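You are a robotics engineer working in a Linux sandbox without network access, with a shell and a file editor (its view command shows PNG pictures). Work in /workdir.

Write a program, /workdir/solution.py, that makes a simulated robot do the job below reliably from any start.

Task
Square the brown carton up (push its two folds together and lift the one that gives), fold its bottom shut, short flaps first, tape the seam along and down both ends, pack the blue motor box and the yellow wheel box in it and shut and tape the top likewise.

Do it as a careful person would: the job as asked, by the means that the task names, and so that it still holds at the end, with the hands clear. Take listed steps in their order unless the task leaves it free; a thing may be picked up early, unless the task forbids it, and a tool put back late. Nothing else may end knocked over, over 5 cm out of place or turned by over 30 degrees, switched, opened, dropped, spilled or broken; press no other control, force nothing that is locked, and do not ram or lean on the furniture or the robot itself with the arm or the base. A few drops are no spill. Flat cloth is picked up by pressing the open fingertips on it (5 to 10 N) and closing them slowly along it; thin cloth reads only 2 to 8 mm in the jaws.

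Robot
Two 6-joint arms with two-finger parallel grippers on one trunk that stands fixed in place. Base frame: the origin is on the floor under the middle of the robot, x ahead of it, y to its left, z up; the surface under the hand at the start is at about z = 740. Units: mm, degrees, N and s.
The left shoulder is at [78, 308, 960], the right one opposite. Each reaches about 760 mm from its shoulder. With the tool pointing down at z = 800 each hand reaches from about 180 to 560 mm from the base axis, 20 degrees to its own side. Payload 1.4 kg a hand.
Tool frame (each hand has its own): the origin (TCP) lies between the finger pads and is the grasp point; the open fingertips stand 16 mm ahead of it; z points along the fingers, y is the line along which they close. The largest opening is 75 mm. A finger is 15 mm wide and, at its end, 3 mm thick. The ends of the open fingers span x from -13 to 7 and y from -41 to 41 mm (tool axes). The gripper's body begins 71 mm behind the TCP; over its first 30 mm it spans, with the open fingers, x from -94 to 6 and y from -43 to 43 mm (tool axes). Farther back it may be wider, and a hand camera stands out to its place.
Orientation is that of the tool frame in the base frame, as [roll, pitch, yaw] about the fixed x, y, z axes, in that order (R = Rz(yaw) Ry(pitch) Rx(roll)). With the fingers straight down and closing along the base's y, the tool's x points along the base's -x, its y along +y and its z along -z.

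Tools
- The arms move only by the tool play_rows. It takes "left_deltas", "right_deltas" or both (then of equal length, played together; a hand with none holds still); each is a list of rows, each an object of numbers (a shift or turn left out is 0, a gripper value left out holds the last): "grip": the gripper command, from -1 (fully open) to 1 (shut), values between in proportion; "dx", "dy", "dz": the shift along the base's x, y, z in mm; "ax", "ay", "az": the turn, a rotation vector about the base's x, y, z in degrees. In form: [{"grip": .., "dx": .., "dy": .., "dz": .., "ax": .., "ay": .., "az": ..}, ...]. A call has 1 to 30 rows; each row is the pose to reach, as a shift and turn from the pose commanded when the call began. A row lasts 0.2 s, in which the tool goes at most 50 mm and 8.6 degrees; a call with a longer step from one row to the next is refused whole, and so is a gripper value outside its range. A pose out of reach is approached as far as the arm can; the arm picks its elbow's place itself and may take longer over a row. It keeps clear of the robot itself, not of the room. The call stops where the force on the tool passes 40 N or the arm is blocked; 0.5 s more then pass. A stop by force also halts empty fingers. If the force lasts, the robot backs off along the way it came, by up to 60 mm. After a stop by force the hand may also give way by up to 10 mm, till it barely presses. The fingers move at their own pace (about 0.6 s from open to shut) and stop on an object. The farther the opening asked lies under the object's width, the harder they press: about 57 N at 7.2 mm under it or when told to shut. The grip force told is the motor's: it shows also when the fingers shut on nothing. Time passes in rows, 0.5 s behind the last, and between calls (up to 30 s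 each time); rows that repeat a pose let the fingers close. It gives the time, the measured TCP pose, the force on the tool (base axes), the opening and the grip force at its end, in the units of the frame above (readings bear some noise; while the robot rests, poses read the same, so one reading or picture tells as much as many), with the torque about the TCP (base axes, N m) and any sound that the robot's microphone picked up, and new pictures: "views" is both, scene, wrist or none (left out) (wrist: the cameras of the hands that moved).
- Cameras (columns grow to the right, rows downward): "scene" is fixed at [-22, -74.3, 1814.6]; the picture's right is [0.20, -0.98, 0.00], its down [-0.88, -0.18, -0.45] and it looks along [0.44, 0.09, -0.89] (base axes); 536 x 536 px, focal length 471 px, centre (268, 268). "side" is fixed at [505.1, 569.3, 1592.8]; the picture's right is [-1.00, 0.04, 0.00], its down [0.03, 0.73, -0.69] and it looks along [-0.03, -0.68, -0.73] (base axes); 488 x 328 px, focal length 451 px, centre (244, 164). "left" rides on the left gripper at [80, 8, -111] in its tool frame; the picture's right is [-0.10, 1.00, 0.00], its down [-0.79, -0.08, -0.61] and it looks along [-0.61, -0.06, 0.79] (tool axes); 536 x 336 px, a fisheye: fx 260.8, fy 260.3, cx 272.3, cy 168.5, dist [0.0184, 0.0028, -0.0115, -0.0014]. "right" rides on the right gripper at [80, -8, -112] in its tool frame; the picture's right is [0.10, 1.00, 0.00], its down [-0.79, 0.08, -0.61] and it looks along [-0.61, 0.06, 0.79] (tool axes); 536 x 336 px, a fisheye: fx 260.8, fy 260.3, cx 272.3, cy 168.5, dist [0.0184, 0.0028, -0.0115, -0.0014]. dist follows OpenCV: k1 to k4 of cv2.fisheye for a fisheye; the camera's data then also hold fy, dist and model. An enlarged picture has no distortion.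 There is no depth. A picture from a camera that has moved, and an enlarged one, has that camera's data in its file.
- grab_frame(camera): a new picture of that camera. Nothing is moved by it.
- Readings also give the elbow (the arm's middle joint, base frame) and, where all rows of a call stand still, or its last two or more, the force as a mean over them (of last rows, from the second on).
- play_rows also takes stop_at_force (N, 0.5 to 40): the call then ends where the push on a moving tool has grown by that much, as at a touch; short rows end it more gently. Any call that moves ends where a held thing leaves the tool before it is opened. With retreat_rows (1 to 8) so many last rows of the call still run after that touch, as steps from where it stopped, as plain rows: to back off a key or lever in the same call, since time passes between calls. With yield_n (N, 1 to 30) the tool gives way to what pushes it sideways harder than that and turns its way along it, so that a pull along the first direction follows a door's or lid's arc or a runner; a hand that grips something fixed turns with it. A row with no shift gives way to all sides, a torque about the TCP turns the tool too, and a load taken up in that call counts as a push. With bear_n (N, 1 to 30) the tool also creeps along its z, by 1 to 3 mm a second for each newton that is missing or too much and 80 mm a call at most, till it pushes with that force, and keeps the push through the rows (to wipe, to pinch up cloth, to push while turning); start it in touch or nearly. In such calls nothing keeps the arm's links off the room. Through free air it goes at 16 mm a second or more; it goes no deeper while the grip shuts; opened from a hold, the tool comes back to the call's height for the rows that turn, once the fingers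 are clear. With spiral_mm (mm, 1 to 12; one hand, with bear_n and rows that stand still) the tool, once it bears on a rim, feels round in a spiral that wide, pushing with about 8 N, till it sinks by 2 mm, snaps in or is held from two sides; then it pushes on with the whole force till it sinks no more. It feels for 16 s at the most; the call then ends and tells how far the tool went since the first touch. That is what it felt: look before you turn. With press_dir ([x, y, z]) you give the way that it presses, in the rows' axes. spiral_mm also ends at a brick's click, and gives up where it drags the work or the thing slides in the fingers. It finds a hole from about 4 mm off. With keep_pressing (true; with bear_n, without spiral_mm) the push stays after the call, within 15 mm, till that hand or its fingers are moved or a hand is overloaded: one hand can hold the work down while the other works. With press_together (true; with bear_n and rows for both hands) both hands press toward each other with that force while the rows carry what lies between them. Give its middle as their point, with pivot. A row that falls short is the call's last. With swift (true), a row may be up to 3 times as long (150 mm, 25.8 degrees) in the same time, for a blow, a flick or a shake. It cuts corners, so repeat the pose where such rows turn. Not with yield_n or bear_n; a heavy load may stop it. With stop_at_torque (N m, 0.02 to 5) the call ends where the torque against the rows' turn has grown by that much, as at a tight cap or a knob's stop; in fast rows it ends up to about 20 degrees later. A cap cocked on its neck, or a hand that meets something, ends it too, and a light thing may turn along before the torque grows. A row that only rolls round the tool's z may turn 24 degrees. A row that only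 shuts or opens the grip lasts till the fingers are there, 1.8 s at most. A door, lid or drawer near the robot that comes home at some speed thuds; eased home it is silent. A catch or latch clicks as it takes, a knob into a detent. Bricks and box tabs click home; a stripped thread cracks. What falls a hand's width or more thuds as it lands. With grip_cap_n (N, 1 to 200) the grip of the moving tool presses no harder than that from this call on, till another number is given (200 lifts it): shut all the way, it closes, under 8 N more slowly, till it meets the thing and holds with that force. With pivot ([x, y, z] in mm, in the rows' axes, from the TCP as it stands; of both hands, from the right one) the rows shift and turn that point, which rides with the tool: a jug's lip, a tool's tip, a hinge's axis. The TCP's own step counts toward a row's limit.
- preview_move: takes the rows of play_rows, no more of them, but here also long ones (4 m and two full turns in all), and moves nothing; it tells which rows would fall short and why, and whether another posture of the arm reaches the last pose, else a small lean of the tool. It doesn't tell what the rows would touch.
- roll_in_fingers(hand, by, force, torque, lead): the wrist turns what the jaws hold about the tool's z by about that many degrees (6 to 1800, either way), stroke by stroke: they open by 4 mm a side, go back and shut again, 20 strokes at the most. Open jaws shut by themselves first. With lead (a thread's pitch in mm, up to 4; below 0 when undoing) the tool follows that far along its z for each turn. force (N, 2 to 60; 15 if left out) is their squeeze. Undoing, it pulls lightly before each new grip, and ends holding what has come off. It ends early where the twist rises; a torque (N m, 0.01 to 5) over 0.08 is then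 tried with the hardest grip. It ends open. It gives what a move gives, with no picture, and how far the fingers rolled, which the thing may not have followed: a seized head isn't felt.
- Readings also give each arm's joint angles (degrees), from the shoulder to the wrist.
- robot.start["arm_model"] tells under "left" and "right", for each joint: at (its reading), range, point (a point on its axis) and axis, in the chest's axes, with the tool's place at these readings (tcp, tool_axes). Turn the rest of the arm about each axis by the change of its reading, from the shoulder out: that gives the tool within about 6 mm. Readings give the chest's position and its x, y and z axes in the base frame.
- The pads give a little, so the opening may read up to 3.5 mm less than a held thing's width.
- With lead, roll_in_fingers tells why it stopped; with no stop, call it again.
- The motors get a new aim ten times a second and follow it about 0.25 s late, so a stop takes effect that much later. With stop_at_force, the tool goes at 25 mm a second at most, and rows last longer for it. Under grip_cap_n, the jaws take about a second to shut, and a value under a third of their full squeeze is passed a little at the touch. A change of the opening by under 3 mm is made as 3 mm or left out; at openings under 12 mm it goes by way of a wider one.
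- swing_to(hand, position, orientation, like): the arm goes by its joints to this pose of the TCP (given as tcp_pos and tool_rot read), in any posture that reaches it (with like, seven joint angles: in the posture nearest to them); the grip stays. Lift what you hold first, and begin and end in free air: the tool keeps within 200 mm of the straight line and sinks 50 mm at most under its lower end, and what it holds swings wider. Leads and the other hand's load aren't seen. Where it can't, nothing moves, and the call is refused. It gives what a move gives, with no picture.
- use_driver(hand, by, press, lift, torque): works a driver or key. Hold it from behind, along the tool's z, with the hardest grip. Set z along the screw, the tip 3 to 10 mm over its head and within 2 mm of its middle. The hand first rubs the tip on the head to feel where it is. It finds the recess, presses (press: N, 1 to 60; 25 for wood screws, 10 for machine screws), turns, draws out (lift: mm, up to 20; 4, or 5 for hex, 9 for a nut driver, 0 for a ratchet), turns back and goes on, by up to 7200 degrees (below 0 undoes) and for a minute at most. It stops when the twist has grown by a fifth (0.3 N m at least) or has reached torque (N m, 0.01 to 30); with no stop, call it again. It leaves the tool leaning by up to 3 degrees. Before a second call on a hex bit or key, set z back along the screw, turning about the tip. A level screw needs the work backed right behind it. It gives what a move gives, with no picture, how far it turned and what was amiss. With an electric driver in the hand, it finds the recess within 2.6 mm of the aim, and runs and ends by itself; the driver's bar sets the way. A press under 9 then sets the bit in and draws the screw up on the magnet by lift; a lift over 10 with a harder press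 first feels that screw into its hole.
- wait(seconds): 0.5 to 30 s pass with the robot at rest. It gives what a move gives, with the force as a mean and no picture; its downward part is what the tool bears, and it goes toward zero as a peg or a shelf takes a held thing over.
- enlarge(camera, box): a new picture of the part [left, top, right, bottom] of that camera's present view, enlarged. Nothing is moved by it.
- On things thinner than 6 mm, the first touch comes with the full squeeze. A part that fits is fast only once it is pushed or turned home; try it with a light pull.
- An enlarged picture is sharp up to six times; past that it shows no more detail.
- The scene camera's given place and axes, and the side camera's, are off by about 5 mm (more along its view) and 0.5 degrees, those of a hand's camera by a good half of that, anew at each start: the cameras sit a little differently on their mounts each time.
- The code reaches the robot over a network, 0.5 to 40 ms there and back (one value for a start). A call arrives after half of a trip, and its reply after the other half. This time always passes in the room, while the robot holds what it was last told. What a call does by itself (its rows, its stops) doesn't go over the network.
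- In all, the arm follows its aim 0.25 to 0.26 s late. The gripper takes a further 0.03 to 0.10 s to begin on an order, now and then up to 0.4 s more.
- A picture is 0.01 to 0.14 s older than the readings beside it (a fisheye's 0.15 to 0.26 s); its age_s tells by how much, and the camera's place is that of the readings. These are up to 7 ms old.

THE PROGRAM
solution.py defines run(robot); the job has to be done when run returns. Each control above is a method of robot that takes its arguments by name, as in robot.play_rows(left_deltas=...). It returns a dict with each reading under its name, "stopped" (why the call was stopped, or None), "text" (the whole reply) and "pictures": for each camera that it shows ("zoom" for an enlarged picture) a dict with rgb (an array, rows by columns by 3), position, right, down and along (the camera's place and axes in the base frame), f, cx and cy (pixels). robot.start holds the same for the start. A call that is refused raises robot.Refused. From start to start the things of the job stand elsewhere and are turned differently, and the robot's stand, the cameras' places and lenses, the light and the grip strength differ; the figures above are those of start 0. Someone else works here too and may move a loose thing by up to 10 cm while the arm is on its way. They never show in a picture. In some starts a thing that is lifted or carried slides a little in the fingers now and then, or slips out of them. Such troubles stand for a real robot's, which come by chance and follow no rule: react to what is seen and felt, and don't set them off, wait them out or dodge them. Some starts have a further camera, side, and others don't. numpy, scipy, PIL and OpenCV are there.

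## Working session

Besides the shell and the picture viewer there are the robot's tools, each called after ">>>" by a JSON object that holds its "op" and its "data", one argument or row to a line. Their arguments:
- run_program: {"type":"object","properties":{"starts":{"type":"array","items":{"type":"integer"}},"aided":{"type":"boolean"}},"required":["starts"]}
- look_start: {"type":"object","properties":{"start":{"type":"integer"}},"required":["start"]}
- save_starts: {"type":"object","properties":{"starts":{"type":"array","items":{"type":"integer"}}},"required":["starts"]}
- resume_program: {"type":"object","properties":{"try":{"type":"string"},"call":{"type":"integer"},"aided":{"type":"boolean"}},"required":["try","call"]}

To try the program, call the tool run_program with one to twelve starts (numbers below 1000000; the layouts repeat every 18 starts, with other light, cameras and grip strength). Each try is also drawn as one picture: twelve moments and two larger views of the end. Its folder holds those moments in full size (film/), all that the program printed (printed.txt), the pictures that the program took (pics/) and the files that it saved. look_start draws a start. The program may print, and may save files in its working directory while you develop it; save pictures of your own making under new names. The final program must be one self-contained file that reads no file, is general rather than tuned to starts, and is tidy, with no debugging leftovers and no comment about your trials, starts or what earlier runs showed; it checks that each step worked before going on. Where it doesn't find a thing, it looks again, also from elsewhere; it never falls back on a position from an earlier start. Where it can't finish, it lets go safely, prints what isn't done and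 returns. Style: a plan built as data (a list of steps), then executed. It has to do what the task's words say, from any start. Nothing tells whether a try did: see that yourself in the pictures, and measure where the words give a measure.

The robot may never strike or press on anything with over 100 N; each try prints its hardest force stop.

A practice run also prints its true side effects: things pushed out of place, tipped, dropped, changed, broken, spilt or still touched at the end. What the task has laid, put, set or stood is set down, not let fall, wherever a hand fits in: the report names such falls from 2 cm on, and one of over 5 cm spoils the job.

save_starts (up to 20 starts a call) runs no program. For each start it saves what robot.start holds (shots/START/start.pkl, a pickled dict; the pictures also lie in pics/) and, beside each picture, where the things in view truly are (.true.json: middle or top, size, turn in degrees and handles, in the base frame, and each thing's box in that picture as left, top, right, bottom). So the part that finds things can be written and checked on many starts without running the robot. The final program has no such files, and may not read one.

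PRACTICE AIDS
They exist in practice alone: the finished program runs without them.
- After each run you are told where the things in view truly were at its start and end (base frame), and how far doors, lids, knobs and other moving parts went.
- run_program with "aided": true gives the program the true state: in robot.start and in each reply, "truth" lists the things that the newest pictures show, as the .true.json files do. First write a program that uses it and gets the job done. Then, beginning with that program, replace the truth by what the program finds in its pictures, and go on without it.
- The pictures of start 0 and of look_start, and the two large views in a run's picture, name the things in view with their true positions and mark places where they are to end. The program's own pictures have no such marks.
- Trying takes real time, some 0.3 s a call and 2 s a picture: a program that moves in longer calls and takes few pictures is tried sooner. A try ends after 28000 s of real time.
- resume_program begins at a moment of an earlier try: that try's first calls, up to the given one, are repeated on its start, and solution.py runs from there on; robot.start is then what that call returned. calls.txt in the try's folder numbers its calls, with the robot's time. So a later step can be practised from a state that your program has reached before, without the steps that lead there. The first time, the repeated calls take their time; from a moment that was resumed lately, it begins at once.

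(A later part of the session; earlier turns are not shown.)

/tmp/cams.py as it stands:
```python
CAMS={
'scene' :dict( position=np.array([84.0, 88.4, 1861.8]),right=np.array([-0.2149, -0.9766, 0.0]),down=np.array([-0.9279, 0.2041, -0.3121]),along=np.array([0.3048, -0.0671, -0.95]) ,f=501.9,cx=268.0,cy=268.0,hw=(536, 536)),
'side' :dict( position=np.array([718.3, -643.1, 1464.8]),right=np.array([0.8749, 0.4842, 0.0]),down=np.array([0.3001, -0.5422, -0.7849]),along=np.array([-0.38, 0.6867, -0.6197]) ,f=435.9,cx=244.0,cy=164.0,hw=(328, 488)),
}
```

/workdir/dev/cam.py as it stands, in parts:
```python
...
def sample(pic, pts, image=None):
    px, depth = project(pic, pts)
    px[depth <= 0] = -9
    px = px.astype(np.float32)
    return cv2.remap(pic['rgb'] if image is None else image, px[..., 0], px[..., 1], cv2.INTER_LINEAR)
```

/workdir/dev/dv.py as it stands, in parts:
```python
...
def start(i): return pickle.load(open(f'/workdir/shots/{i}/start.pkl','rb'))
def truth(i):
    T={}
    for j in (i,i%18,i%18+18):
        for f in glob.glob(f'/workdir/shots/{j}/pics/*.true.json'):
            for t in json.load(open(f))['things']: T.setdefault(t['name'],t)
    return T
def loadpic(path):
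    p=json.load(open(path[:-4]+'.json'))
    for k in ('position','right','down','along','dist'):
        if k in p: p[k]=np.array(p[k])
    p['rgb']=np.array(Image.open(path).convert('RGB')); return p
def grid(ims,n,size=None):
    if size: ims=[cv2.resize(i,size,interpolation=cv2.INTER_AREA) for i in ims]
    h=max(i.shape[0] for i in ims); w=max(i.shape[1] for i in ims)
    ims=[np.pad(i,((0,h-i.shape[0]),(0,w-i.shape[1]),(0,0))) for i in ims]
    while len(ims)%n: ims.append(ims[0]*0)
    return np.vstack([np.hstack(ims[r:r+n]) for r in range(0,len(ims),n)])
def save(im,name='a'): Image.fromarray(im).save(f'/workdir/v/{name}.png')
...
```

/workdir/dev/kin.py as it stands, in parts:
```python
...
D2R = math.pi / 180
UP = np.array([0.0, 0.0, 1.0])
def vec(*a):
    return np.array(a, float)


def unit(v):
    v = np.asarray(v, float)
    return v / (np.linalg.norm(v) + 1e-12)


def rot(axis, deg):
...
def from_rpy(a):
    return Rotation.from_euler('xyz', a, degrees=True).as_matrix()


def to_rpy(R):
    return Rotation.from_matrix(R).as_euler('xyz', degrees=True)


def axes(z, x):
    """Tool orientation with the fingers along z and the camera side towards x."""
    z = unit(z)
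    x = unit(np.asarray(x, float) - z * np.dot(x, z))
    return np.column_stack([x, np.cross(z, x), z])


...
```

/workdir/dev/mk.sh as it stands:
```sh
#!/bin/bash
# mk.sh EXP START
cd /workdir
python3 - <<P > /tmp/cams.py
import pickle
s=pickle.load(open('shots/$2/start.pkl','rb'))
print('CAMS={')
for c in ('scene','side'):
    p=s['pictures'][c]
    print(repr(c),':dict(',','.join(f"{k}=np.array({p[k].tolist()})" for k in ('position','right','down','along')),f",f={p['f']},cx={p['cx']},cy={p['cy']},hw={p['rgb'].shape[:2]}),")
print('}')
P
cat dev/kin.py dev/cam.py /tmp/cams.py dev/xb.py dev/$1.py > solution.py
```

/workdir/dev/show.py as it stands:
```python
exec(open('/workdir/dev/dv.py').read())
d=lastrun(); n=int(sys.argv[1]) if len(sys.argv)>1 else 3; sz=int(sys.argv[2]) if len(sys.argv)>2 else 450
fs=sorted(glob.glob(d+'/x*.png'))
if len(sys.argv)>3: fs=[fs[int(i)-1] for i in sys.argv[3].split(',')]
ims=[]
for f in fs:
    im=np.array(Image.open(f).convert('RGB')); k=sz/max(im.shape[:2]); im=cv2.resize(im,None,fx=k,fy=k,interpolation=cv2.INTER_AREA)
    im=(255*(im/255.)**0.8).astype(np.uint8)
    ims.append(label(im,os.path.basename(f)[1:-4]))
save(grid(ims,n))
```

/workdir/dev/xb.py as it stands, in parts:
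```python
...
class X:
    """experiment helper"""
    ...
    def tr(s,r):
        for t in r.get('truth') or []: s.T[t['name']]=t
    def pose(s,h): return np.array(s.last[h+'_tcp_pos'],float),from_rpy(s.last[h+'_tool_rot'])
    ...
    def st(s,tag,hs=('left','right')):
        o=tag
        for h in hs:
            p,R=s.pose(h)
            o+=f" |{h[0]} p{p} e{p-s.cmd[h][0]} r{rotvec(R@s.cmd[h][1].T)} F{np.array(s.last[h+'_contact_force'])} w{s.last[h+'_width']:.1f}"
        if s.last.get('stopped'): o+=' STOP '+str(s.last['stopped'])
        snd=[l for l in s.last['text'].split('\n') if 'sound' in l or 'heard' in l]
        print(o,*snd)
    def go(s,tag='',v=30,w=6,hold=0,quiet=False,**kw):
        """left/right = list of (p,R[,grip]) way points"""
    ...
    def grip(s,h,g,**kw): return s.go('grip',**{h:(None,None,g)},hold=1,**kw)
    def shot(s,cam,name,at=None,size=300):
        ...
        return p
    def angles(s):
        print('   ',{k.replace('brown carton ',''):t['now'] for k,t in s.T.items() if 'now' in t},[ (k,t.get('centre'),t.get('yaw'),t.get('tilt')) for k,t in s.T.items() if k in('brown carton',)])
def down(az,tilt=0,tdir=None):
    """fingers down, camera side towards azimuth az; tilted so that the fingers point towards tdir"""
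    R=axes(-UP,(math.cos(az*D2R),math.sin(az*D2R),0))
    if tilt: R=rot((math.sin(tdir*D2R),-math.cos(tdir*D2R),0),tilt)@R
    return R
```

View /workdir/v/a.png

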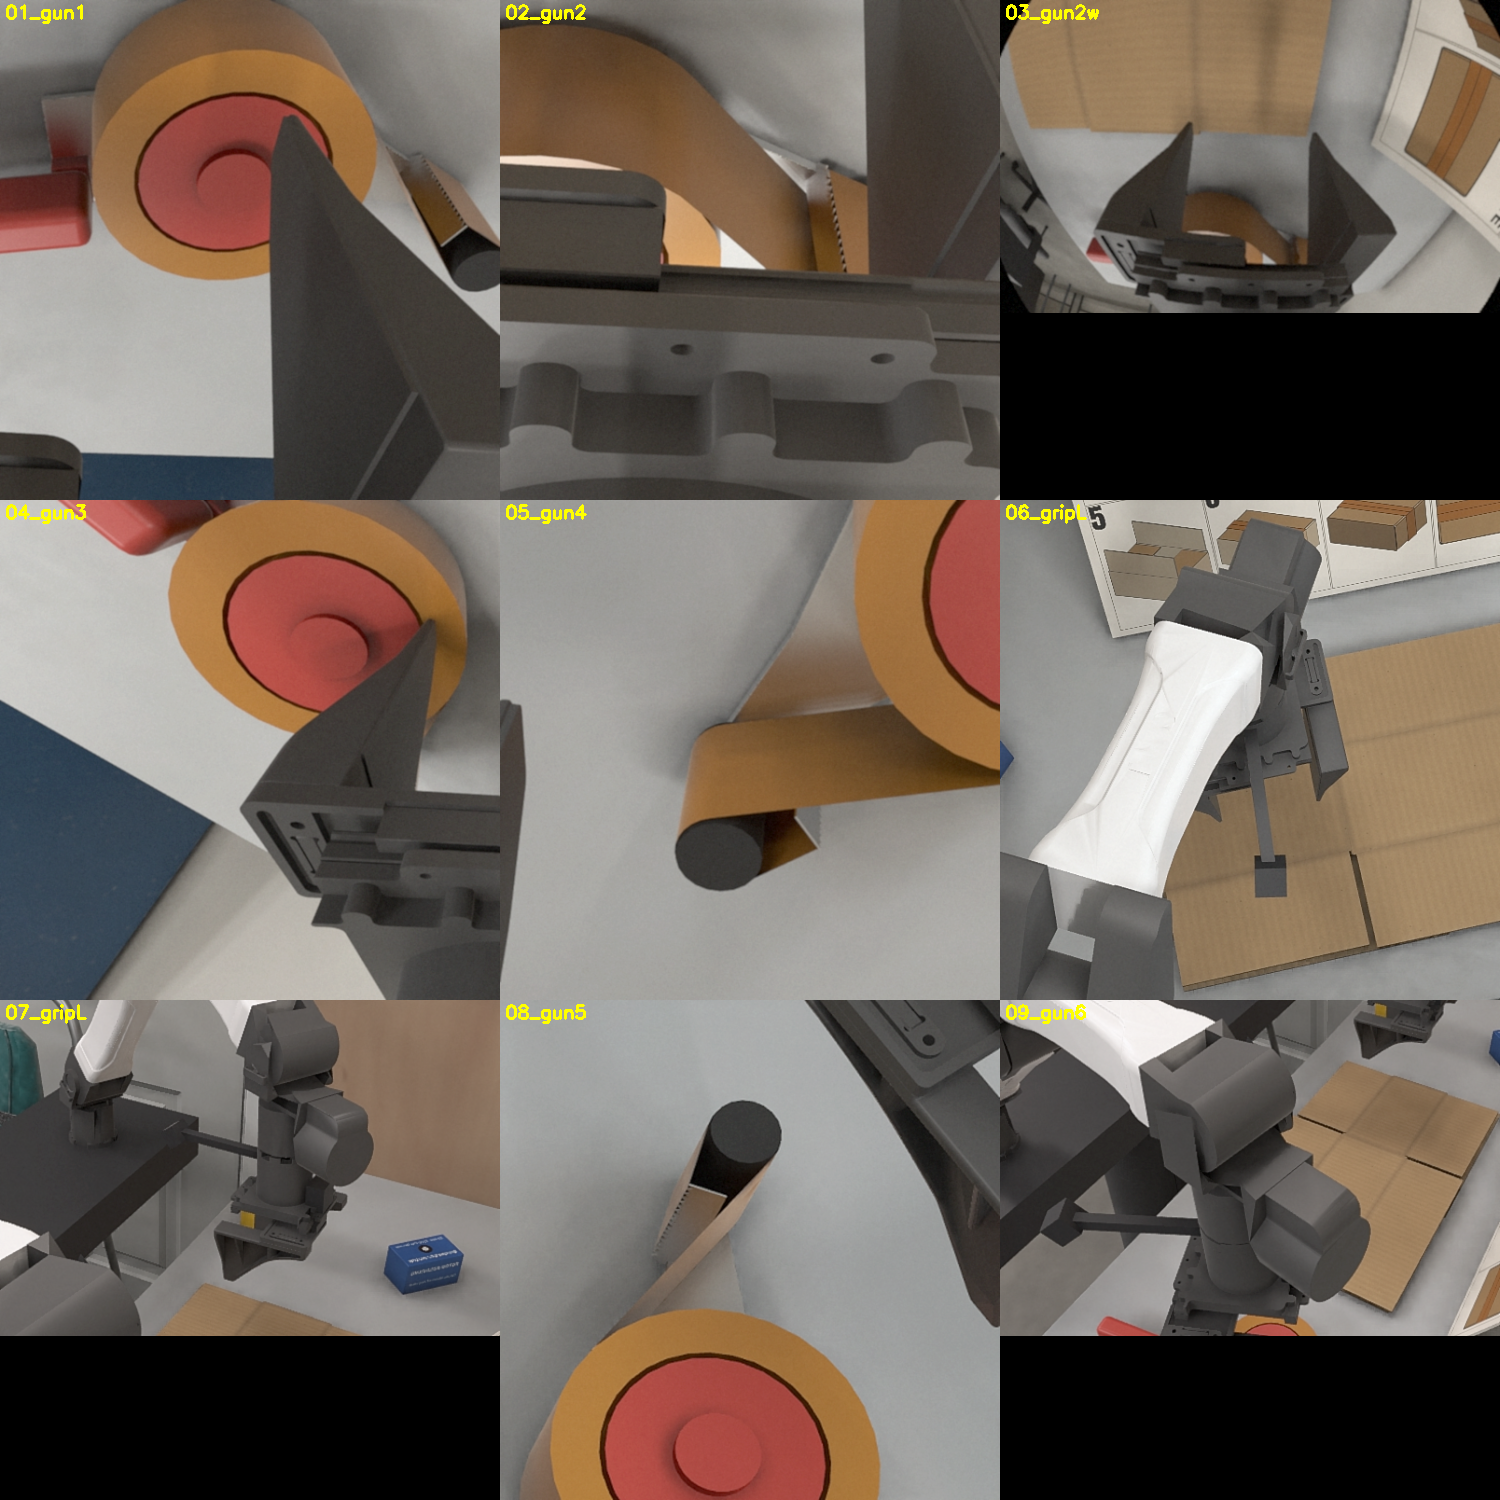

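```bash
cd /workdir; python3 - <<'E'
exec(open('/workdir/dev/dv.py').read())
def gunview(p,z,c,yaw,s=0.45,u=(-170,170),v=(-80,80)):
    U,V=np.meshgrid(np.arange(u[0],u[1],s),np.arange(v[1],v[0],-s))
    R=rot(UP,yaw); P=np.stack([U,V,U*0],-1)@R.T+vec(c[0],c[1],z)
    im=sample(p,P); im=(255*(im/255.)**0.6).astype(np.uint8)
    for a in range(-160,161,20):
        for b in range(-80,81,20):
            cv2.circle(im,(int((a-u[0])/s),int((v[1]-b)/s)),2 if a==0 or b==0 else 1,(0,255,255),-1)
    return im
p=loadpic('runs/002_start9/pics/005_zoom.png')
fs=sorted(glob.glob('runs/004_start9/pics/*zoom.png')); print(fs)
q=loadpic(fs[-2])
save(grid([gunview(p,795,(454,-346),10),gunview(p,783,(454,-346),10),gunview(q,795,(452,-350),8),gunview(p,742,(454,-346),10)],2))
print([ (n,t) for n,t in truth(9).items() if 'gun' in n or 'leaf' in n])
E
cat runs/004_start9/calls.txt | head -30
```

```text
['runs/004_start9/pics/003_zoom.png', 'runs/004_start9/pics/007_zoom.png', 'runs/004_start9/pics/012_zoom.png', 'runs/004_start9/pics/017_zoom.png', 'runs/004_start9/pics/018_zoom.png', 'runs/004_start9/pics/019_zoom.png', 'runs/004_start9/pics/021_zoom.png', 'runs/004_start9/pics/022_zoom.png']
[('red tape gun', {'name': 'red tape gun', 'centre': [454.0, -346.0, 769.0], 'size': [307.0, 125.0, 58.0], 'yaw': 10.0, 'tilt': 0, 'foot_top_z': [740.0, 798.0], 'handles': [[365.0, -379.0, 769.0]], 'box': [105, 309, 244, 328]})]
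1 4.8 s play_rows
2 4.8 s grab_frame
3 4.8 s enlarge
4 7.0 s play_rows
5 7.1 s grab_frame
6 7.1 s enlarge
7 7.2 s grab_frame
8 10.1 s play_rows
9 11.9 s play_rows
10 11.9 s grab_frame
11 12.0 s enlarge
12 18.7 s play_rows
13 19.8 s play_rows
14 19.8 s grab_frame
15 19.8 s enlarge
16 20.0 s enlarge
17 20.1 s enlarge
18 20.9 s play_rows
19 20.9 s enlarge
20 21.1 s enlarge
```

View /workdir/v/a.png

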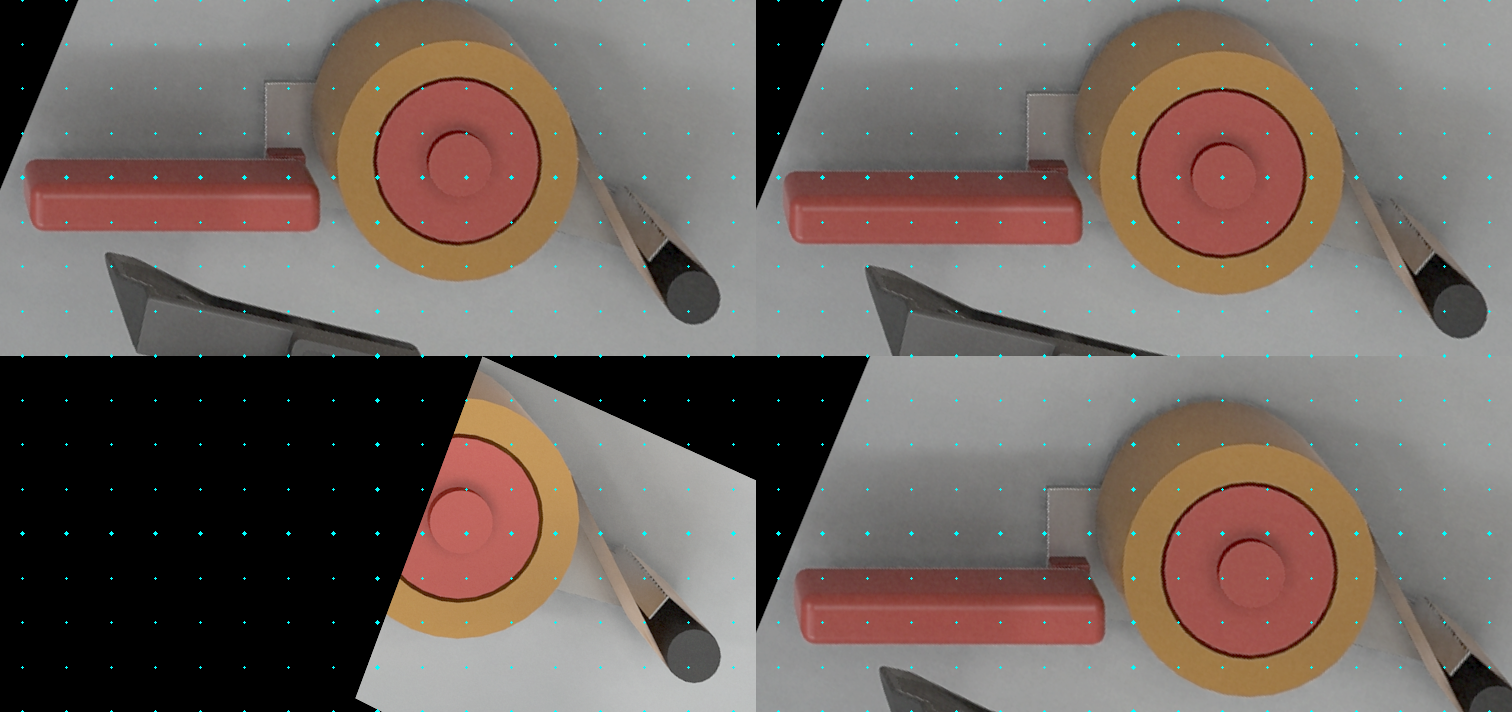

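```bash
cd /workdir
python3 - <<'E'
import re
s=open('/workdir/dev/xb.py').read()
s=s.replace("""        snd=[l for l in s.last['text'].split('\\n') if 'sound' in l or 'heard' in l]""","""        snd=[l for l in s.last['text'].split('\\n') if not l.startswith(('t:','left_','right_','chest','left joints allow','right joints allow','stopped in')) and l!='taken' and 'times; it has' not in l]""")
s=s.replace("""    def angles(s):
        print('   ',{k.replace('brown carton ',''):t['now'] for k,t in s.T.items() if 'now' in t},""","""    def angles(s):
        print('   ',' '.join(''.join(w[0] for w in k.split()[2:])+':%d'%t['now'] for k,t in sorted(s.T.items()) if 'now' in t),""")
s=s.replace("""        for t in r.get('truth') or []: s.T[t['name']]=t""","""        if r.get('truth'): s.T={t['name']:t for t in r['truth']}""")
open('/workdir/dev/xb.py','w').write(s)
E
cat > dev/e2.py <<'E'
def run(robot):
    x=X(robot)
    RL=down(180,30,-90); RR=down(180,30,90)
    x.go('a',left=((430,235,850),RL,1),right=((430,-235,850),RR,1))
    x.go('b',left=((430,235,775),RL),right=((430,-235,775),RR))
    for h,y in (('left',235),('right',-235)):
        x.go('touch',**{h:((430,y,740),None)},stop_at_force=6,v=5)
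    x.shot('scene','s',at=(430,0,800),size=600); x.angles()
    pl,pr=x.pose('left')[0],x.pose('right')[0]
    x.go('up',left=(pl+(0,0,1.5),RL),right=(pr+(0,0,1.5),RR))
    x.go('in',left=((430,212,pl[2]+1.5),RL),right=((430,-212,pr[2]+1.5),RR),v=5)
    x.shot('left','l');x.shot('right','r'); x.angles()
    x.go('in',left=((430,208,pl[2]+1.5),RL),right=((430,-205,pr[2]+3),RR),v=5)
    x.shot('scene','s',at=(430,0,800),size=600); x.angles()
    for a in (10,20,40,60,90):
        x.go('arc%d'%a,right=((430,-35-170*math.cos(a*D2R)+2,pr[2]+150*math.sin(a*D2R)),RR),v=8)
        x.shot('scene','s',at=(430,0,800),size=600); x.angles()
    x.go('back',right=((430,-200,900),RR),v=12)
    x.shot('scene','s',at=(430,0,800),size=600); x.angles()
E
dev/mk.sh e2 9
```

```text
(no output)
```

>>> {"op": "run_program", "data": {
  "starts": [9],
  "aided": true
}}

```text
start 9: the program ran to its end; ended at 25 s after 23 calls; force stops 0; side effects: carton is still touched; picture: runs/005_start9/film.png
truly, at the start (base frame, mm): blue motor box middle [545.0, 365.0, 764.0], turned -132.0 degrees; brown carton inside top [385.0, 85.0, 828.0], turned -90.0 degrees; yellow wheel box middle [311.0, 380.0, 760.0], turned 75.0 degrees; red tape gun middle [454.0, -346.0, 769.0], turned 10.0 degrees; brown carton right bottom flap middle [340.0, -120.0, 745.0], turned to -0.0 degrees (shut 90.0, open 0.0); brown carton right wall middle [430.0, -120.0, 745.0], turned to 2.0 degrees (shut 90.0, open 0.0); brown carton back bottom flap middle [336.0, -85.0, 752.0], turned to 0.0 degrees (shut 90.0, open 0.0); brown carton back wall middle [430.0, -85.0, 752.0], turned to 178.0 degrees (shut 90.0, open 0.0); brown carton right top flap middle [520.0, -120.0, 745.0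], turned to -0.0 degrees (shut 90.0, open 0.0); brown carton back top flap middle [524.0, -85.0, 752.0], turned to 0.0 degrees (shut 90.0, open 0.0)
truly, at the end (base frame, mm): brown carton middle [430.0, 83.0, 742.0], turned -90.0 degrees; blue motor box middle [545.0, 365.0, 764.0], turned -132.0 degrees; brown carton inside top [385.0, 83.0, 828.0], turned -90.0 degrees; yellow wheel box middle [311.0, 380.0, 760.0], turned 75.0 degrees; brown carton left wall middle [430.0, 118.0, 749.0], turned to 2.0 degrees (shut 90.0, open 0.0); brown carton left bottom flap middle [340.0, 118.0, 749.0], turned to 0.0 degrees (shut 90.0, open 0.0); brown carton left top flap middle [520.0, 118.0, 749.0], turned to 0.0 degrees (shut 90.0, open 0.0); brown carton front bottom flap middle [336.0, 83.0, 742.0], turned to 0.0 degrees (shut 90.0, open 0.0); brown carton front top flap middle [524.0, 83.0, 742.0], turned to 0.0 degrees (shut 90.0, open 0.0); brown carton right wall middle [430.0, -122.0, 745.0], turned to 2.0 degrees (shut 90.0, open 0.0); brown carton back wall middle [430.0, -87.0, 752.0], turned to 178.0 degrees (shut 90.0, open 0.0); brown carton right top flap middle [520.0, -122.0, 745.0], turned to -0.0 degrees (shut 90.0, open 0.0); red tape gun middle [454.0, -348.0, 769.0], turned 10.0 degrees; brown carton right bottom flap middle [340.0, -122.0, 745.0], turned to -0.0 degrees (shut 90.0, open 0.0); brown carton back top flap middle [524.0, -87.0, 752.0], turned to 0.0 degrees (shut 90.0, open 0.0); brown carton back bottom flap middle [336.0, -87.0, 752.0], turned to 0.0 degrees (shut 90.0, open 0.0)
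truly, parts that move: brown carton right bottom flap turns from 90 (shut) to 0 (open) degrees: -0 at the start, -0 to -0 on the way, -0 at the end; brown carton right wall turns from 90 (shut) to 0 (open) degrees: 2 at the start, 2 to 2 on the way, 2 at the end; brown carton back bottom flap turns from 90 (shut) to 0 (open) degrees: 0 at the start, 0 to 0 on the way, 0 at the end; brown carton back wall turns from 90 (shut) to 0 (open) degrees: 178 at the start, 178 to 178 on the way, 178 at the end; brown carton right top flap turns from 90 (shut) to 0 (open) degrees: -0 at the start, -0 to -0 on the way, -0 at the end; brown carton back top flap turns from 90 (shut) to 0 (open) degrees: 0 at the start, 0 to 0 on the way, 0 at the end; brown carton left wall turns from 90 (shut) to 0 (open) degrees: 2 at the start, 2 to 2 on the way, 2 at the end; brown carton left bottom flap turns from 90 (shut) to 0 (open) degrees: 0 at the start, 0 to 0 on the way, 0 at the end
 in row 6 (left hand): the force on the tool changed by as much as was asked; the commanded pose now lies on the row's line, as far along as the tool got
touch |r p[ 429.2 -232.3  763.6] e[-0.8  2.7 23.6] r[0.6 0.  0.2] F[ 0.2 -0.8 -0.8] w0.0 STOP stopped in row 5 (right hand): the force on the tool changed by as much as was asked; the commanded pose now lies on the row's line, as far along as the tool got
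    bbf:0 btf:0 bw:178 fbf:0 ftf:0 lbf:0 ltf:0 lw:2 rbf:0 rtf:0 rw:2 []
up |l p[428.6 233.7 757.8] e[-0.2 -0.2 -1. ] r[-0.2  0.3  0. ] F[ 0.4  0.2 -1.6] w0.0 |r p[ 430.2 -234.3  764.6] e[ 1.  -2.  -0.5] r[-0.6  0.  -0.1] F[ 1.9 -0.4 -2.9] w0.0
in |l p[429.3 212.3 757.9] e[-0.7  0.3 -0.9] r[-0.2  0.3 -0.2] F[ 1.3  0.1 -1.2] w0.0 |r p[ 430.6 -213.5  764.6] e[ 0.6 -1.5 -0.5] r[-0.5  0.1 -0.1] F[-0.2 -1.2 -0.6] w0.0
    bbf:0 btf:0 bw:178 fbf:0 ftf:0 lbf:0 ltf:0 lw:2 rbf:0 rtf:0 rw:2 [('brown carton', [430.0, 84.0, 742.0], -90.0, 0)]
in |l p[429.2 211.5 757.2] e[-0.8  3.5 -1.6] r[ 0.4  0.2 -0.3] F[3.5 2.9 0.1] w0.0 |r p[ 430.9 -211.9  763.6] e[ 0.9 -6.9 -3. ] r[-1.8 -0.   0.2] F[ 0.  -3.3 -0.4] w0.0
    bbf:0 btf:0 bw:178 fbf:0 ftf:0 lbf:0 ltf:0 lw:2 rbf:0 rtf:0 rw:2 [('brown carton', [430.0, 84.0, 742.0], -90.0, 0)]
arc10 |r p[ 430.8 -203.5  787. ] e[ 0.8 -3.1 -2.6] r[-1.3  0.  -0.2] F[ 1.  -0.3 -1.5] w0.0
    bbf:0 btf:0 bw:178 fbf:0 ftf:0 lbf:0 ltf:0 lw:2 rbf:0 rtf:0 rw:2 [('brown carton', [430.0, 84.0, 742.0], -90.0, 0)]
arc20 |r p[ 431.7 -196.9  813. ] e[ 1.7 -4.2 -1.9] r[-1.3 -0.1 -0.2] F[ 0.  -0.9 -1.1] w0.0
    bbf:0 btf:0 bw:178 fbf:0 ftf:0 lbf:0 ltf:0 lw:2 rbf:0 rtf:0 rw:2 [('brown carton', [430.0, 83.0, 742.0], -90.0, 0)]
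arc40 |r p[ 431.8 -166.   858.4] e[ 1.8 -2.8 -1.6] r[-1.  -0.1 -0.2] F[ 5.9 -0.3 -2.2] w0.0
    bbf:0 btf:0 bw:178 fbf:0 ftf:0 lbf:0 ltf:0 lw:2 rbf:0 rtf:0 rw:2 [('brown carton', [430.0, 83.0, 742.0], -90.0, 0)]
arc60 |r p[ 431.4 -119.7  891.8] e[ 1.4 -1.7 -1.7] r[-0.5  0.  -0.1] F[-0.2 -0.7 -0.8] w0.0
    bbf:0 btf:0 bw:178 fbf:0 ftf:0 lbf:0 ltf:0 lw:2 rbf:0 rtf:0 rw:2 [('brown carton', [430.0, 83.0, 742.0], -90.0, 0)]
arc90 |r p[432.1 -35.4 913.5] e[ 2.1 -2.4 -0.1] r[-0.5 -0.2 -0.1] F[-4.7 -1.3 -0.7] w0.0
    bbf:0 btf:0 bw:178 fbf:0 ftf:0 lbf:0 ltf:0 lw:2 rbf:0 rtf:0 rw:2 [('brown carton', [430.0, 83.0, 742.0], -90.0, 0)]
back |r p[ 432.1 -201.4  898.9] e[ 2.1 -1.4 -1.1] r[-1.  -0.1 -0.3] F[2.  0.3 1.5] w0.0
    bbf:0 btf:0 bw:178 fbf:0 ftf:0 lbf:0 ltf:0 lw:2 rbf:0 rtf:0 rw:2 [('brown carton', [430.0, 83.0, 742.0], -90.0, 0)]
```

```bash
cd /workdir; python3 dev/show.py 4 380
```

```text
(no output)
```

View /workdir/v/a.png

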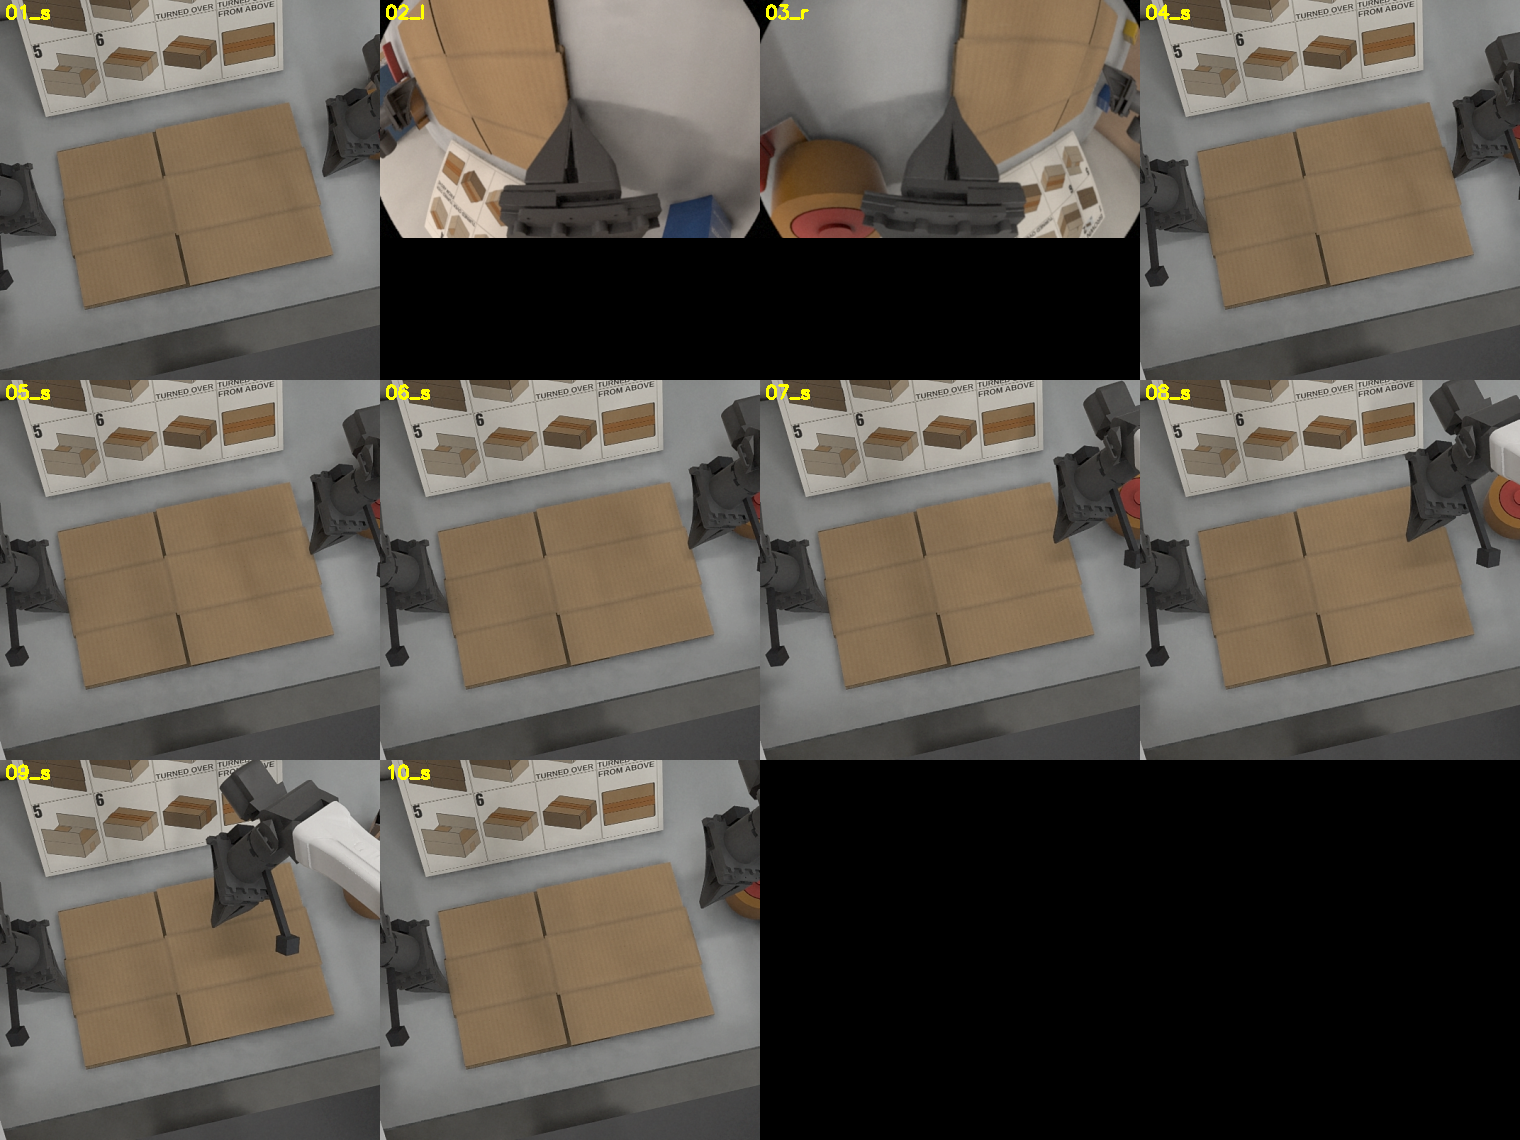

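```bash
cd /workdir; cat > dev/e2.py <<'E'
def run(robot):
    x=X(robot)
    c=CAMS['scene']['position']
    P=vec(400,20,1000); n=unit(c-P); z=unit(vec(0.3,1,0)-n*(n@vec(0.3,1,0)))
    x.go('a',right=(P,axes(z,-n),1),quiet=True)
    x.shot('scene','g1',at=P-100*z,size=330); print(x.pose('right')[0],to_rpy(x.pose('right')[1]))
    x.grip('right',-1,quiet=True)
    x.shot('scene','g1',at=P-100*z,size=330)
    x.go('a',right=(P,axes(z,np.cross(n,z)),1),quiet=True)
    x.shot('scene','g2',at=P-100*z,size=330); print(x.pose('right')[0],to_rpy(x.pose('right')[1]))
    RL=down(180,20,-90); RR=down(180,15,90)
    x.go('a',left=((430,230,900),RL,1),right=((430,-225,900),RR,1),quiet=True)
    x.go('b',left=((430,230,775),RL),right=((430,-225,775),RR),quiet=True)
    for h,y in (('left',230),('right',-225)):
        x.go('touch',**{h:((430,y,740),None)},stop_at_force=6,v=5,quiet=True)
    pl,pr=x.pose('left')[0],x.pose('right')[0]
    x.go('in',left=((430,200,pl[2]+1),RL),right=((430,-195,pr[2]+1),RR),v=5)
    x.shot('scene','s',at=(430,0,800),size=600); x.angles()
    for a in (5,10,20,40,60,90):
        x.go('arc%d'%a,right=((430,-35-170*math.cos(a*D2R)+15,pr[2]+150*math.sin(a*D2R)),RR),v=8)
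        x.shot('scene','s',at=(430,0,800),size=600); x.angles()
    x.go('back',right=((430,-200,900),RR),v=12)
    x.shot('scene','s',at=(430,0,800),size=600); x.angles()
E
sed -i "s/o+=' STOP '+str(s.last\['stopped'\])/o+=' STOP '+str(s.last['stopped'])[11:110].replace('the force on the tool ','').replace('changed by as much as was asked; the commanded pose now','touch')[:70]/" dev/xb.py
dev/mk.sh e2 9
```

```text
(no output)
```

>>> {"op": "run_program", "data": {
  "starts": [9],
  "aided": true
}}

```text
start 9: the program ran to its end; ended at 36 s after 26 calls; force stops 0; side effects: carton left is still touched; picture: runs/006_start9/film.png
truly, at the start (base frame, mm): blue motor box middle [545.0, 365.0, 764.0], turned -132.0 degrees; brown carton inside top [385.0, 85.0, 828.0], turned -90.0 degrees; yellow wheel box middle [311.0, 380.0, 760.0], turned 75.0 degrees; red tape gun middle [454.0, -346.0, 769.0], turned 10.0 degrees; brown carton right bottom flap middle [340.0, -120.0, 745.0], turned to -0.0 degrees (shut 90.0, open 0.0); brown carton right wall middle [430.0, -120.0, 745.0], turned to 2.0 degrees (shut 90.0, open 0.0); brown carton back bottom flap middle [336.0, -85.0, 752.0], turned to 0.0 degrees (shut 90.0, open 0.0); brown carton back wall middle [430.0, -85.0, 752.0], turned to 178.0 degrees (shut 90.0, open 0.0); brown carton right top flap middle [520.0, -120.0, 745.0], turned to -0.0 degrees (shut 90.0, open 0.0); brown carton back top flap middle [524.0, -85.0, 752.0], turned to 0.0 degrees (shut 90.0, open 0.0)
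truly, at the end (base frame, mm): brown carton middle [431.0, 76.0, 742.0], turned -91.0 degrees; blue motor box middle [545.0, 365.0, 764.0], turned -132.0 degrees; brown carton inside top [386.0, 77.0, 828.0], turned -91.0 degrees; yellow wheel box middle [311.0, 380.0, 760.0], turned 75.0 degrees; brown carton left wall middle [432.0, 124.0, 788.0], turned to 30.5 degrees (shut 90.0, open 0.0); brown carton left bottom flap middle [342.0, 125.0, 788.0], turned to -0.0 degrees (shut 90.0, open 0.0); brown carton left top flap middle [521.0, 123.0, 788.0], turned to 1.3 degrees (shut 90.0, open 0.0); brown carton right wall middle [429.0, -118.0, 785.0], turned to 30.5 degrees (shut 90.0, open 0.0); brown carton back wall middle [429.0, -70.0, 832.0], turned to 149.5 degrees (shut 90.0, open 0.0); brown carton front bottom flap middle [337.0, 77.0, 742.0], turned to 0.1 degrees (shut 90.0, open 0.0); brown carton front top flap middle [525.0, 75.0, 742.0], turned to 0.2 degrees (shut 90.0, open 0.0); brown carton right top flap middle [519.0, -119.0, 785.0], turned to -0.0 degrees (shut 90.0, open 0.0); brown carton right bottom flap middle [339.0, -117.0, 785.0], turned to -0.0 degrees (shut 90.0, open 0.0); brown carton back top flap middle [523.0, -71.0, 832.0], turned to 0.0 degrees (shut 90.0, open 0.0); brown carton back bottom flap middle [336.0, -69.0, 832.0], turned to 0.0 degrees (shut 90.0, open 0.0); red tape gun middle [454.0, -346.0, 769.0], turned 10.0 degrees
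truly, parts that move: brown carton right bottom flap turns from 90 (shut) to 0 (open) degrees: -0 at the start, -0 to -0 on the way, -0 at the end; brown carton right wall turns from 90 (shut) to 0 (open) degrees: 2 at the start, 2 to 99.9 on the way, 30.5 at the end; brown carton back bottom flap turns from 90 (shut) to 0 (open) degrees: 0 at the start, 0 to 0 on the way, 0 at the end; brown carton back wall turns from 90 (shut) to 0 (open) degrees: 178 at the start, 80.1 to 178 on the way, 149.5 at the end; brown carton right top flap turns from 90 (shut) to 0 (open) degrees: -0 at the start, -0 to -0 on the way, -0 at the end; brown carton back top flap turns from 90 (shut) to 0 (open) degrees: 0 at the start, 0 to 0 on the way, 0 at the end; brown carton front bottom flap turns from 90 (shut) to 0 (open) degrees: 0 at the start, 0 to 0.1 on the way, 0.1 at the end; brown carton left wall turns from 90 (shut) to 0 (open) degrees: 2 at the start, 2 to 99.9 on the way, 30.5 at the end
[398.5  19.  999.8] [-86.1  69.9 -12.8]
[ 399.9   20.8 1000.1] [ 88.5  20.6 163.1]
touch |l p[429.7 230.5 757. ] e[-0.3  0.5 17. ] r[-0.1  0.1 -0.2] F[ 0.6  0.6 -0.5] w0.0 STOP row 6 (left hand): touch li
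touch |r p[ 430.8 -224.4  754.8] e[ 0.8  0.6 14.8] r[ 0.5  0.1 -0. ] F[ 2.8 -0.8 -0.5] w0.0 STOP row 6 (right hand): touch l
in |l p[429.2 209.1 757.2] e[-0.8  9.1 -0.9] r[ 2.1  0.1 -0.7] F[4.3 5.3 0.6] w0.0 |r p[ 430.3 -205.9  755.1] e[  0.3 -10.9  -0.7] r[-2.3 -0.3  0.7] F[ 2.9 -6.6  4.1] w0.0
    bbf:0 btf:0 bw:178 fbf:0 ftf:0 lbf:0 ltf:0 lw:2 rbf:0 rtf:0 rw:2 []
arc5 |r p[ 429.1 -205.2  763.7] e[ -0.9 -15.8  -4.2] r[-3.9 -0.1  1.2] F[ 0.5 -6.  -1.6] w0.0
    bbf:0 btf:0 bw:178 fbf:0 ftf:0 lbf:0 ltf:0 lw:2 rbf:0 rtf:0 rw:2 []
arc10 |r p[ 429.  -204.3  776.2] e[ -1.  -16.9  -4.6] r[-4.3 -0.1  1.3] F[ 0.7 -7.4 -2.6] w0.0
    bbf:0 btf:0 bw:178 fbf:0 ftf:0 lbf:0 ltf:0 lw:2 rbf:0 rtf:0 rw:2 []
arc20 |r p[ 428.8 -201.3  801.5] e[ -1.2 -21.6  -4.6] r[-5.5 -0.1  1.5] F[-0.4 -7.6 -1.7] w0.0
    bbf:0 btf:0 bw:178 fbf:0 ftf:0 lbf:0 ltf:0 lw:2 rbf:0 rtf:0 rw:2 []
arc40 |r p[ 426.4 -190.4  845.1] e[ -3.6 -40.2  -6.1] r[-10.9   0.2   2.1] F[ -3.7 -15.7   0.9] w0.0
    bbf:0 btf:0 bw:178 fbf:0 ftf:0 lbf:0 ltf:0 lw:2 rbf:0 rtf:0 rw:2 []
arc60 |r p[ 420.6 -170.2  881.2] e[ -9.4 -65.2  -3.5] r[-17.2   1.1   2.9] F[  2.6 -19.3   5.5] w0.0
    bbf:0 btf:0 bw:178 fbf:0 ftf:0 lbf:0 ltf:0 lw:2 rbf:0 rtf:0 rw:2 []
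arc90 |r p[423.7 -38.4 902.6] e[ -6.3 -18.4  -2.2] r[-4.4  1.5  0.7] F[-8.9 -8.  -1.4] w0.0
    bbf:0 btf:0 bw:80 fbf:0 ftf:0 lbf:0 ltf:4 lw:99 rbf:0 rtf:0 rw:99 [('brown carton', [425.0, 62.0, 744.0], -92.0, 0)]
back |r p[ 430.9 -201.2  899.5] e[ 0.9 -1.2 -0.5] r[-0.5 -0.1 -0.1] F[3.2 1.  1. ] w0.0
    bbf:0 btf:0 bw:149 fbf:0 ftf:0 lbf:0 ltf:1 lw:30 rbf:0 rtf:0 rw:30 [('brown carton', [431.0, 76.0, 742.0], -91.0, 0)]
```

```bash
cd /workdir; python3 dev/show.py 4 380 4,6,7,8,9,10,11,3
```

```text
(no output)
```

View /workdir/v/a.png

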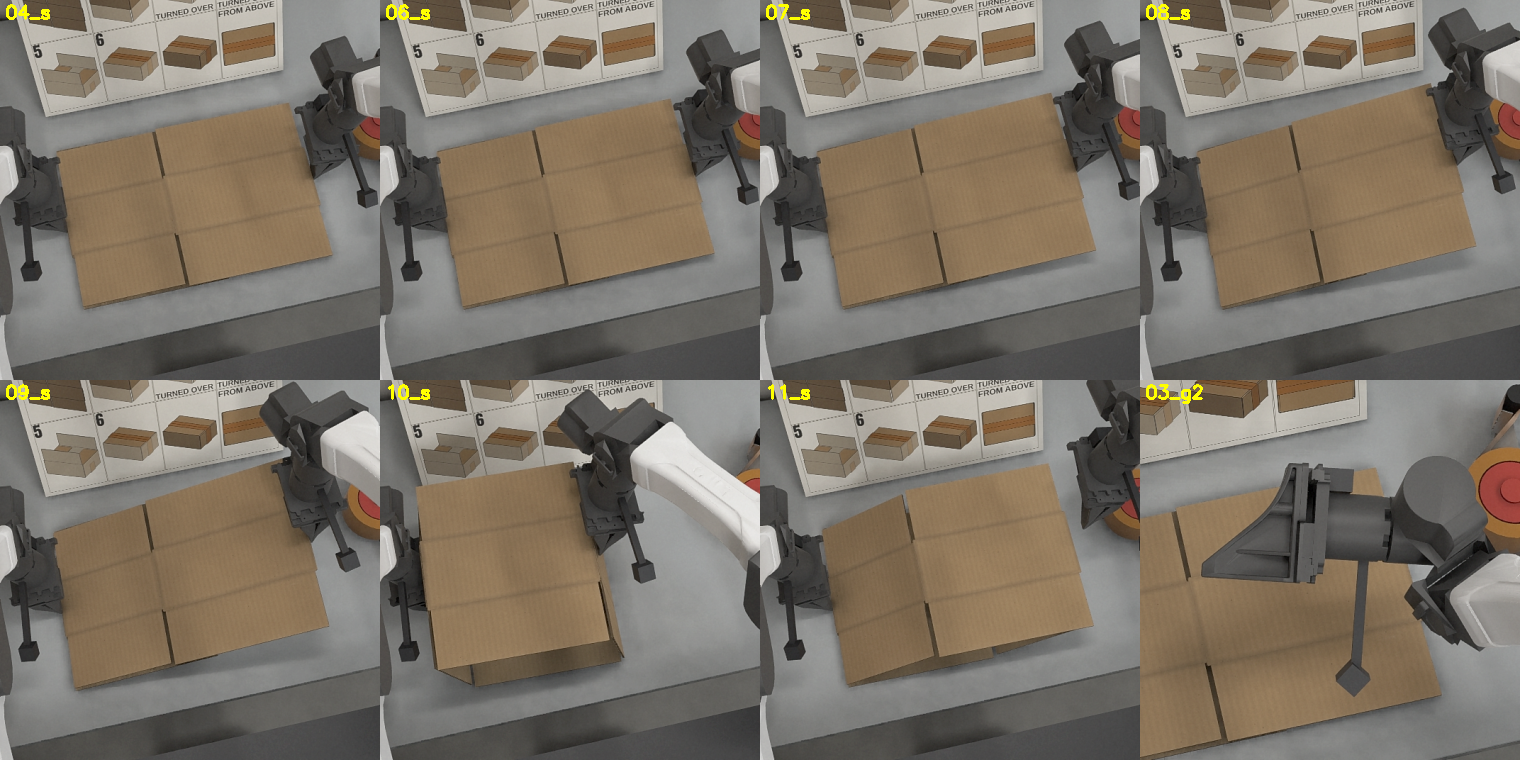

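```bash
cd /workdir; python3 - <<'E'
exec(open('/workdir/dev/dv.py').read())
fs=sorted(glob.glob('runs/006_start9/pics/*zoom.png'))
def tv(p,P,R,ax,off,s=0.55):
    U,V=np.meshgrid(np.arange(-260,30,s),np.arange(110,-130,-s))
    Q=np.zeros(U.shape+(3,)); Q[...,2]=U; Q[...,ax]=V; Q[...,1-ax]=off
    im=sample(p,Q@R.T+P); im=(255*(im/255.)**0.55).astype(np.uint8)
    for a in range(-260,30,20):
        for b in range(-120,111,20): cv2.circle(im,(int((a+260)/s),int((110-b)/s)),2 if a==0 or b==0 else 1,(0,255,255),-1)
    return im
A=(vec(398.5,19,999.8),from_rpy([-86.1,69.9,-12.8])); B=(vec(399.9,20.8,1000.1),from_rpy([88.5,20.6,163.1]))
save(grid([tv(loadpic(fs[0]),*A,1,-20),tv(loadpic(fs[1]),*A,1,-20),tv(loadpic(fs[2]),*B,0,0)],3),'b')
E
cat > dev/e3.py <<'E'
def run(robot):
    x=X(robot)
    RL=down(180,20,-90); RR=down(180,15,90)
    x.go('a',left=((430,230,900),RL,1),right=((430,-225,900),RR,1),quiet=True)
    x.go('b',left=[((430,230,775),RL),((430,230,757),RL)],right=[((430,-225,775),RR),((430,-225,756),RR)],quiet=True)
    x.go('in',left=((430,195,757),RL),right=((430,-190,756),RR),v=5)
    def look(): x.shot('scene','s',at=(430,50,800),size=600); x.angles()
    for k in range(5):
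        x.go('push',left=((430,190-5*k,757),RL),right=((430,-180+10*k,765+6*k),RR),v=4)
        x.shot('right','r'); x.angles()
    for a in (40,60,80,90):
        x.go('arc%d'%a,right=((430,-45-150*math.cos(a*D2R),756+140*math.sin(a*D2R)),RR),v=8,quiet=True)
    look()
    x.go('top',left=[((430,260,780),RL),((430,260,980),down(180)),((430,100,980),down(180)),((430,100,924),down(180))])
    x.go('away',right=((430,-200,950),RR),quiet=True); look()
    for a in (105,120,135,150):
        x.go('arc%d'%a,left=((430,100-170*math.cos(a*D2R),754+170*math.sin(a*D2R)),None),v=8); look()
    x.go('up',left=((430,247,1000),None),v=8); look()
    robot.wait(seconds=20); look()
E
dev/mk.sh e3 9
```

```text
(no output)
```

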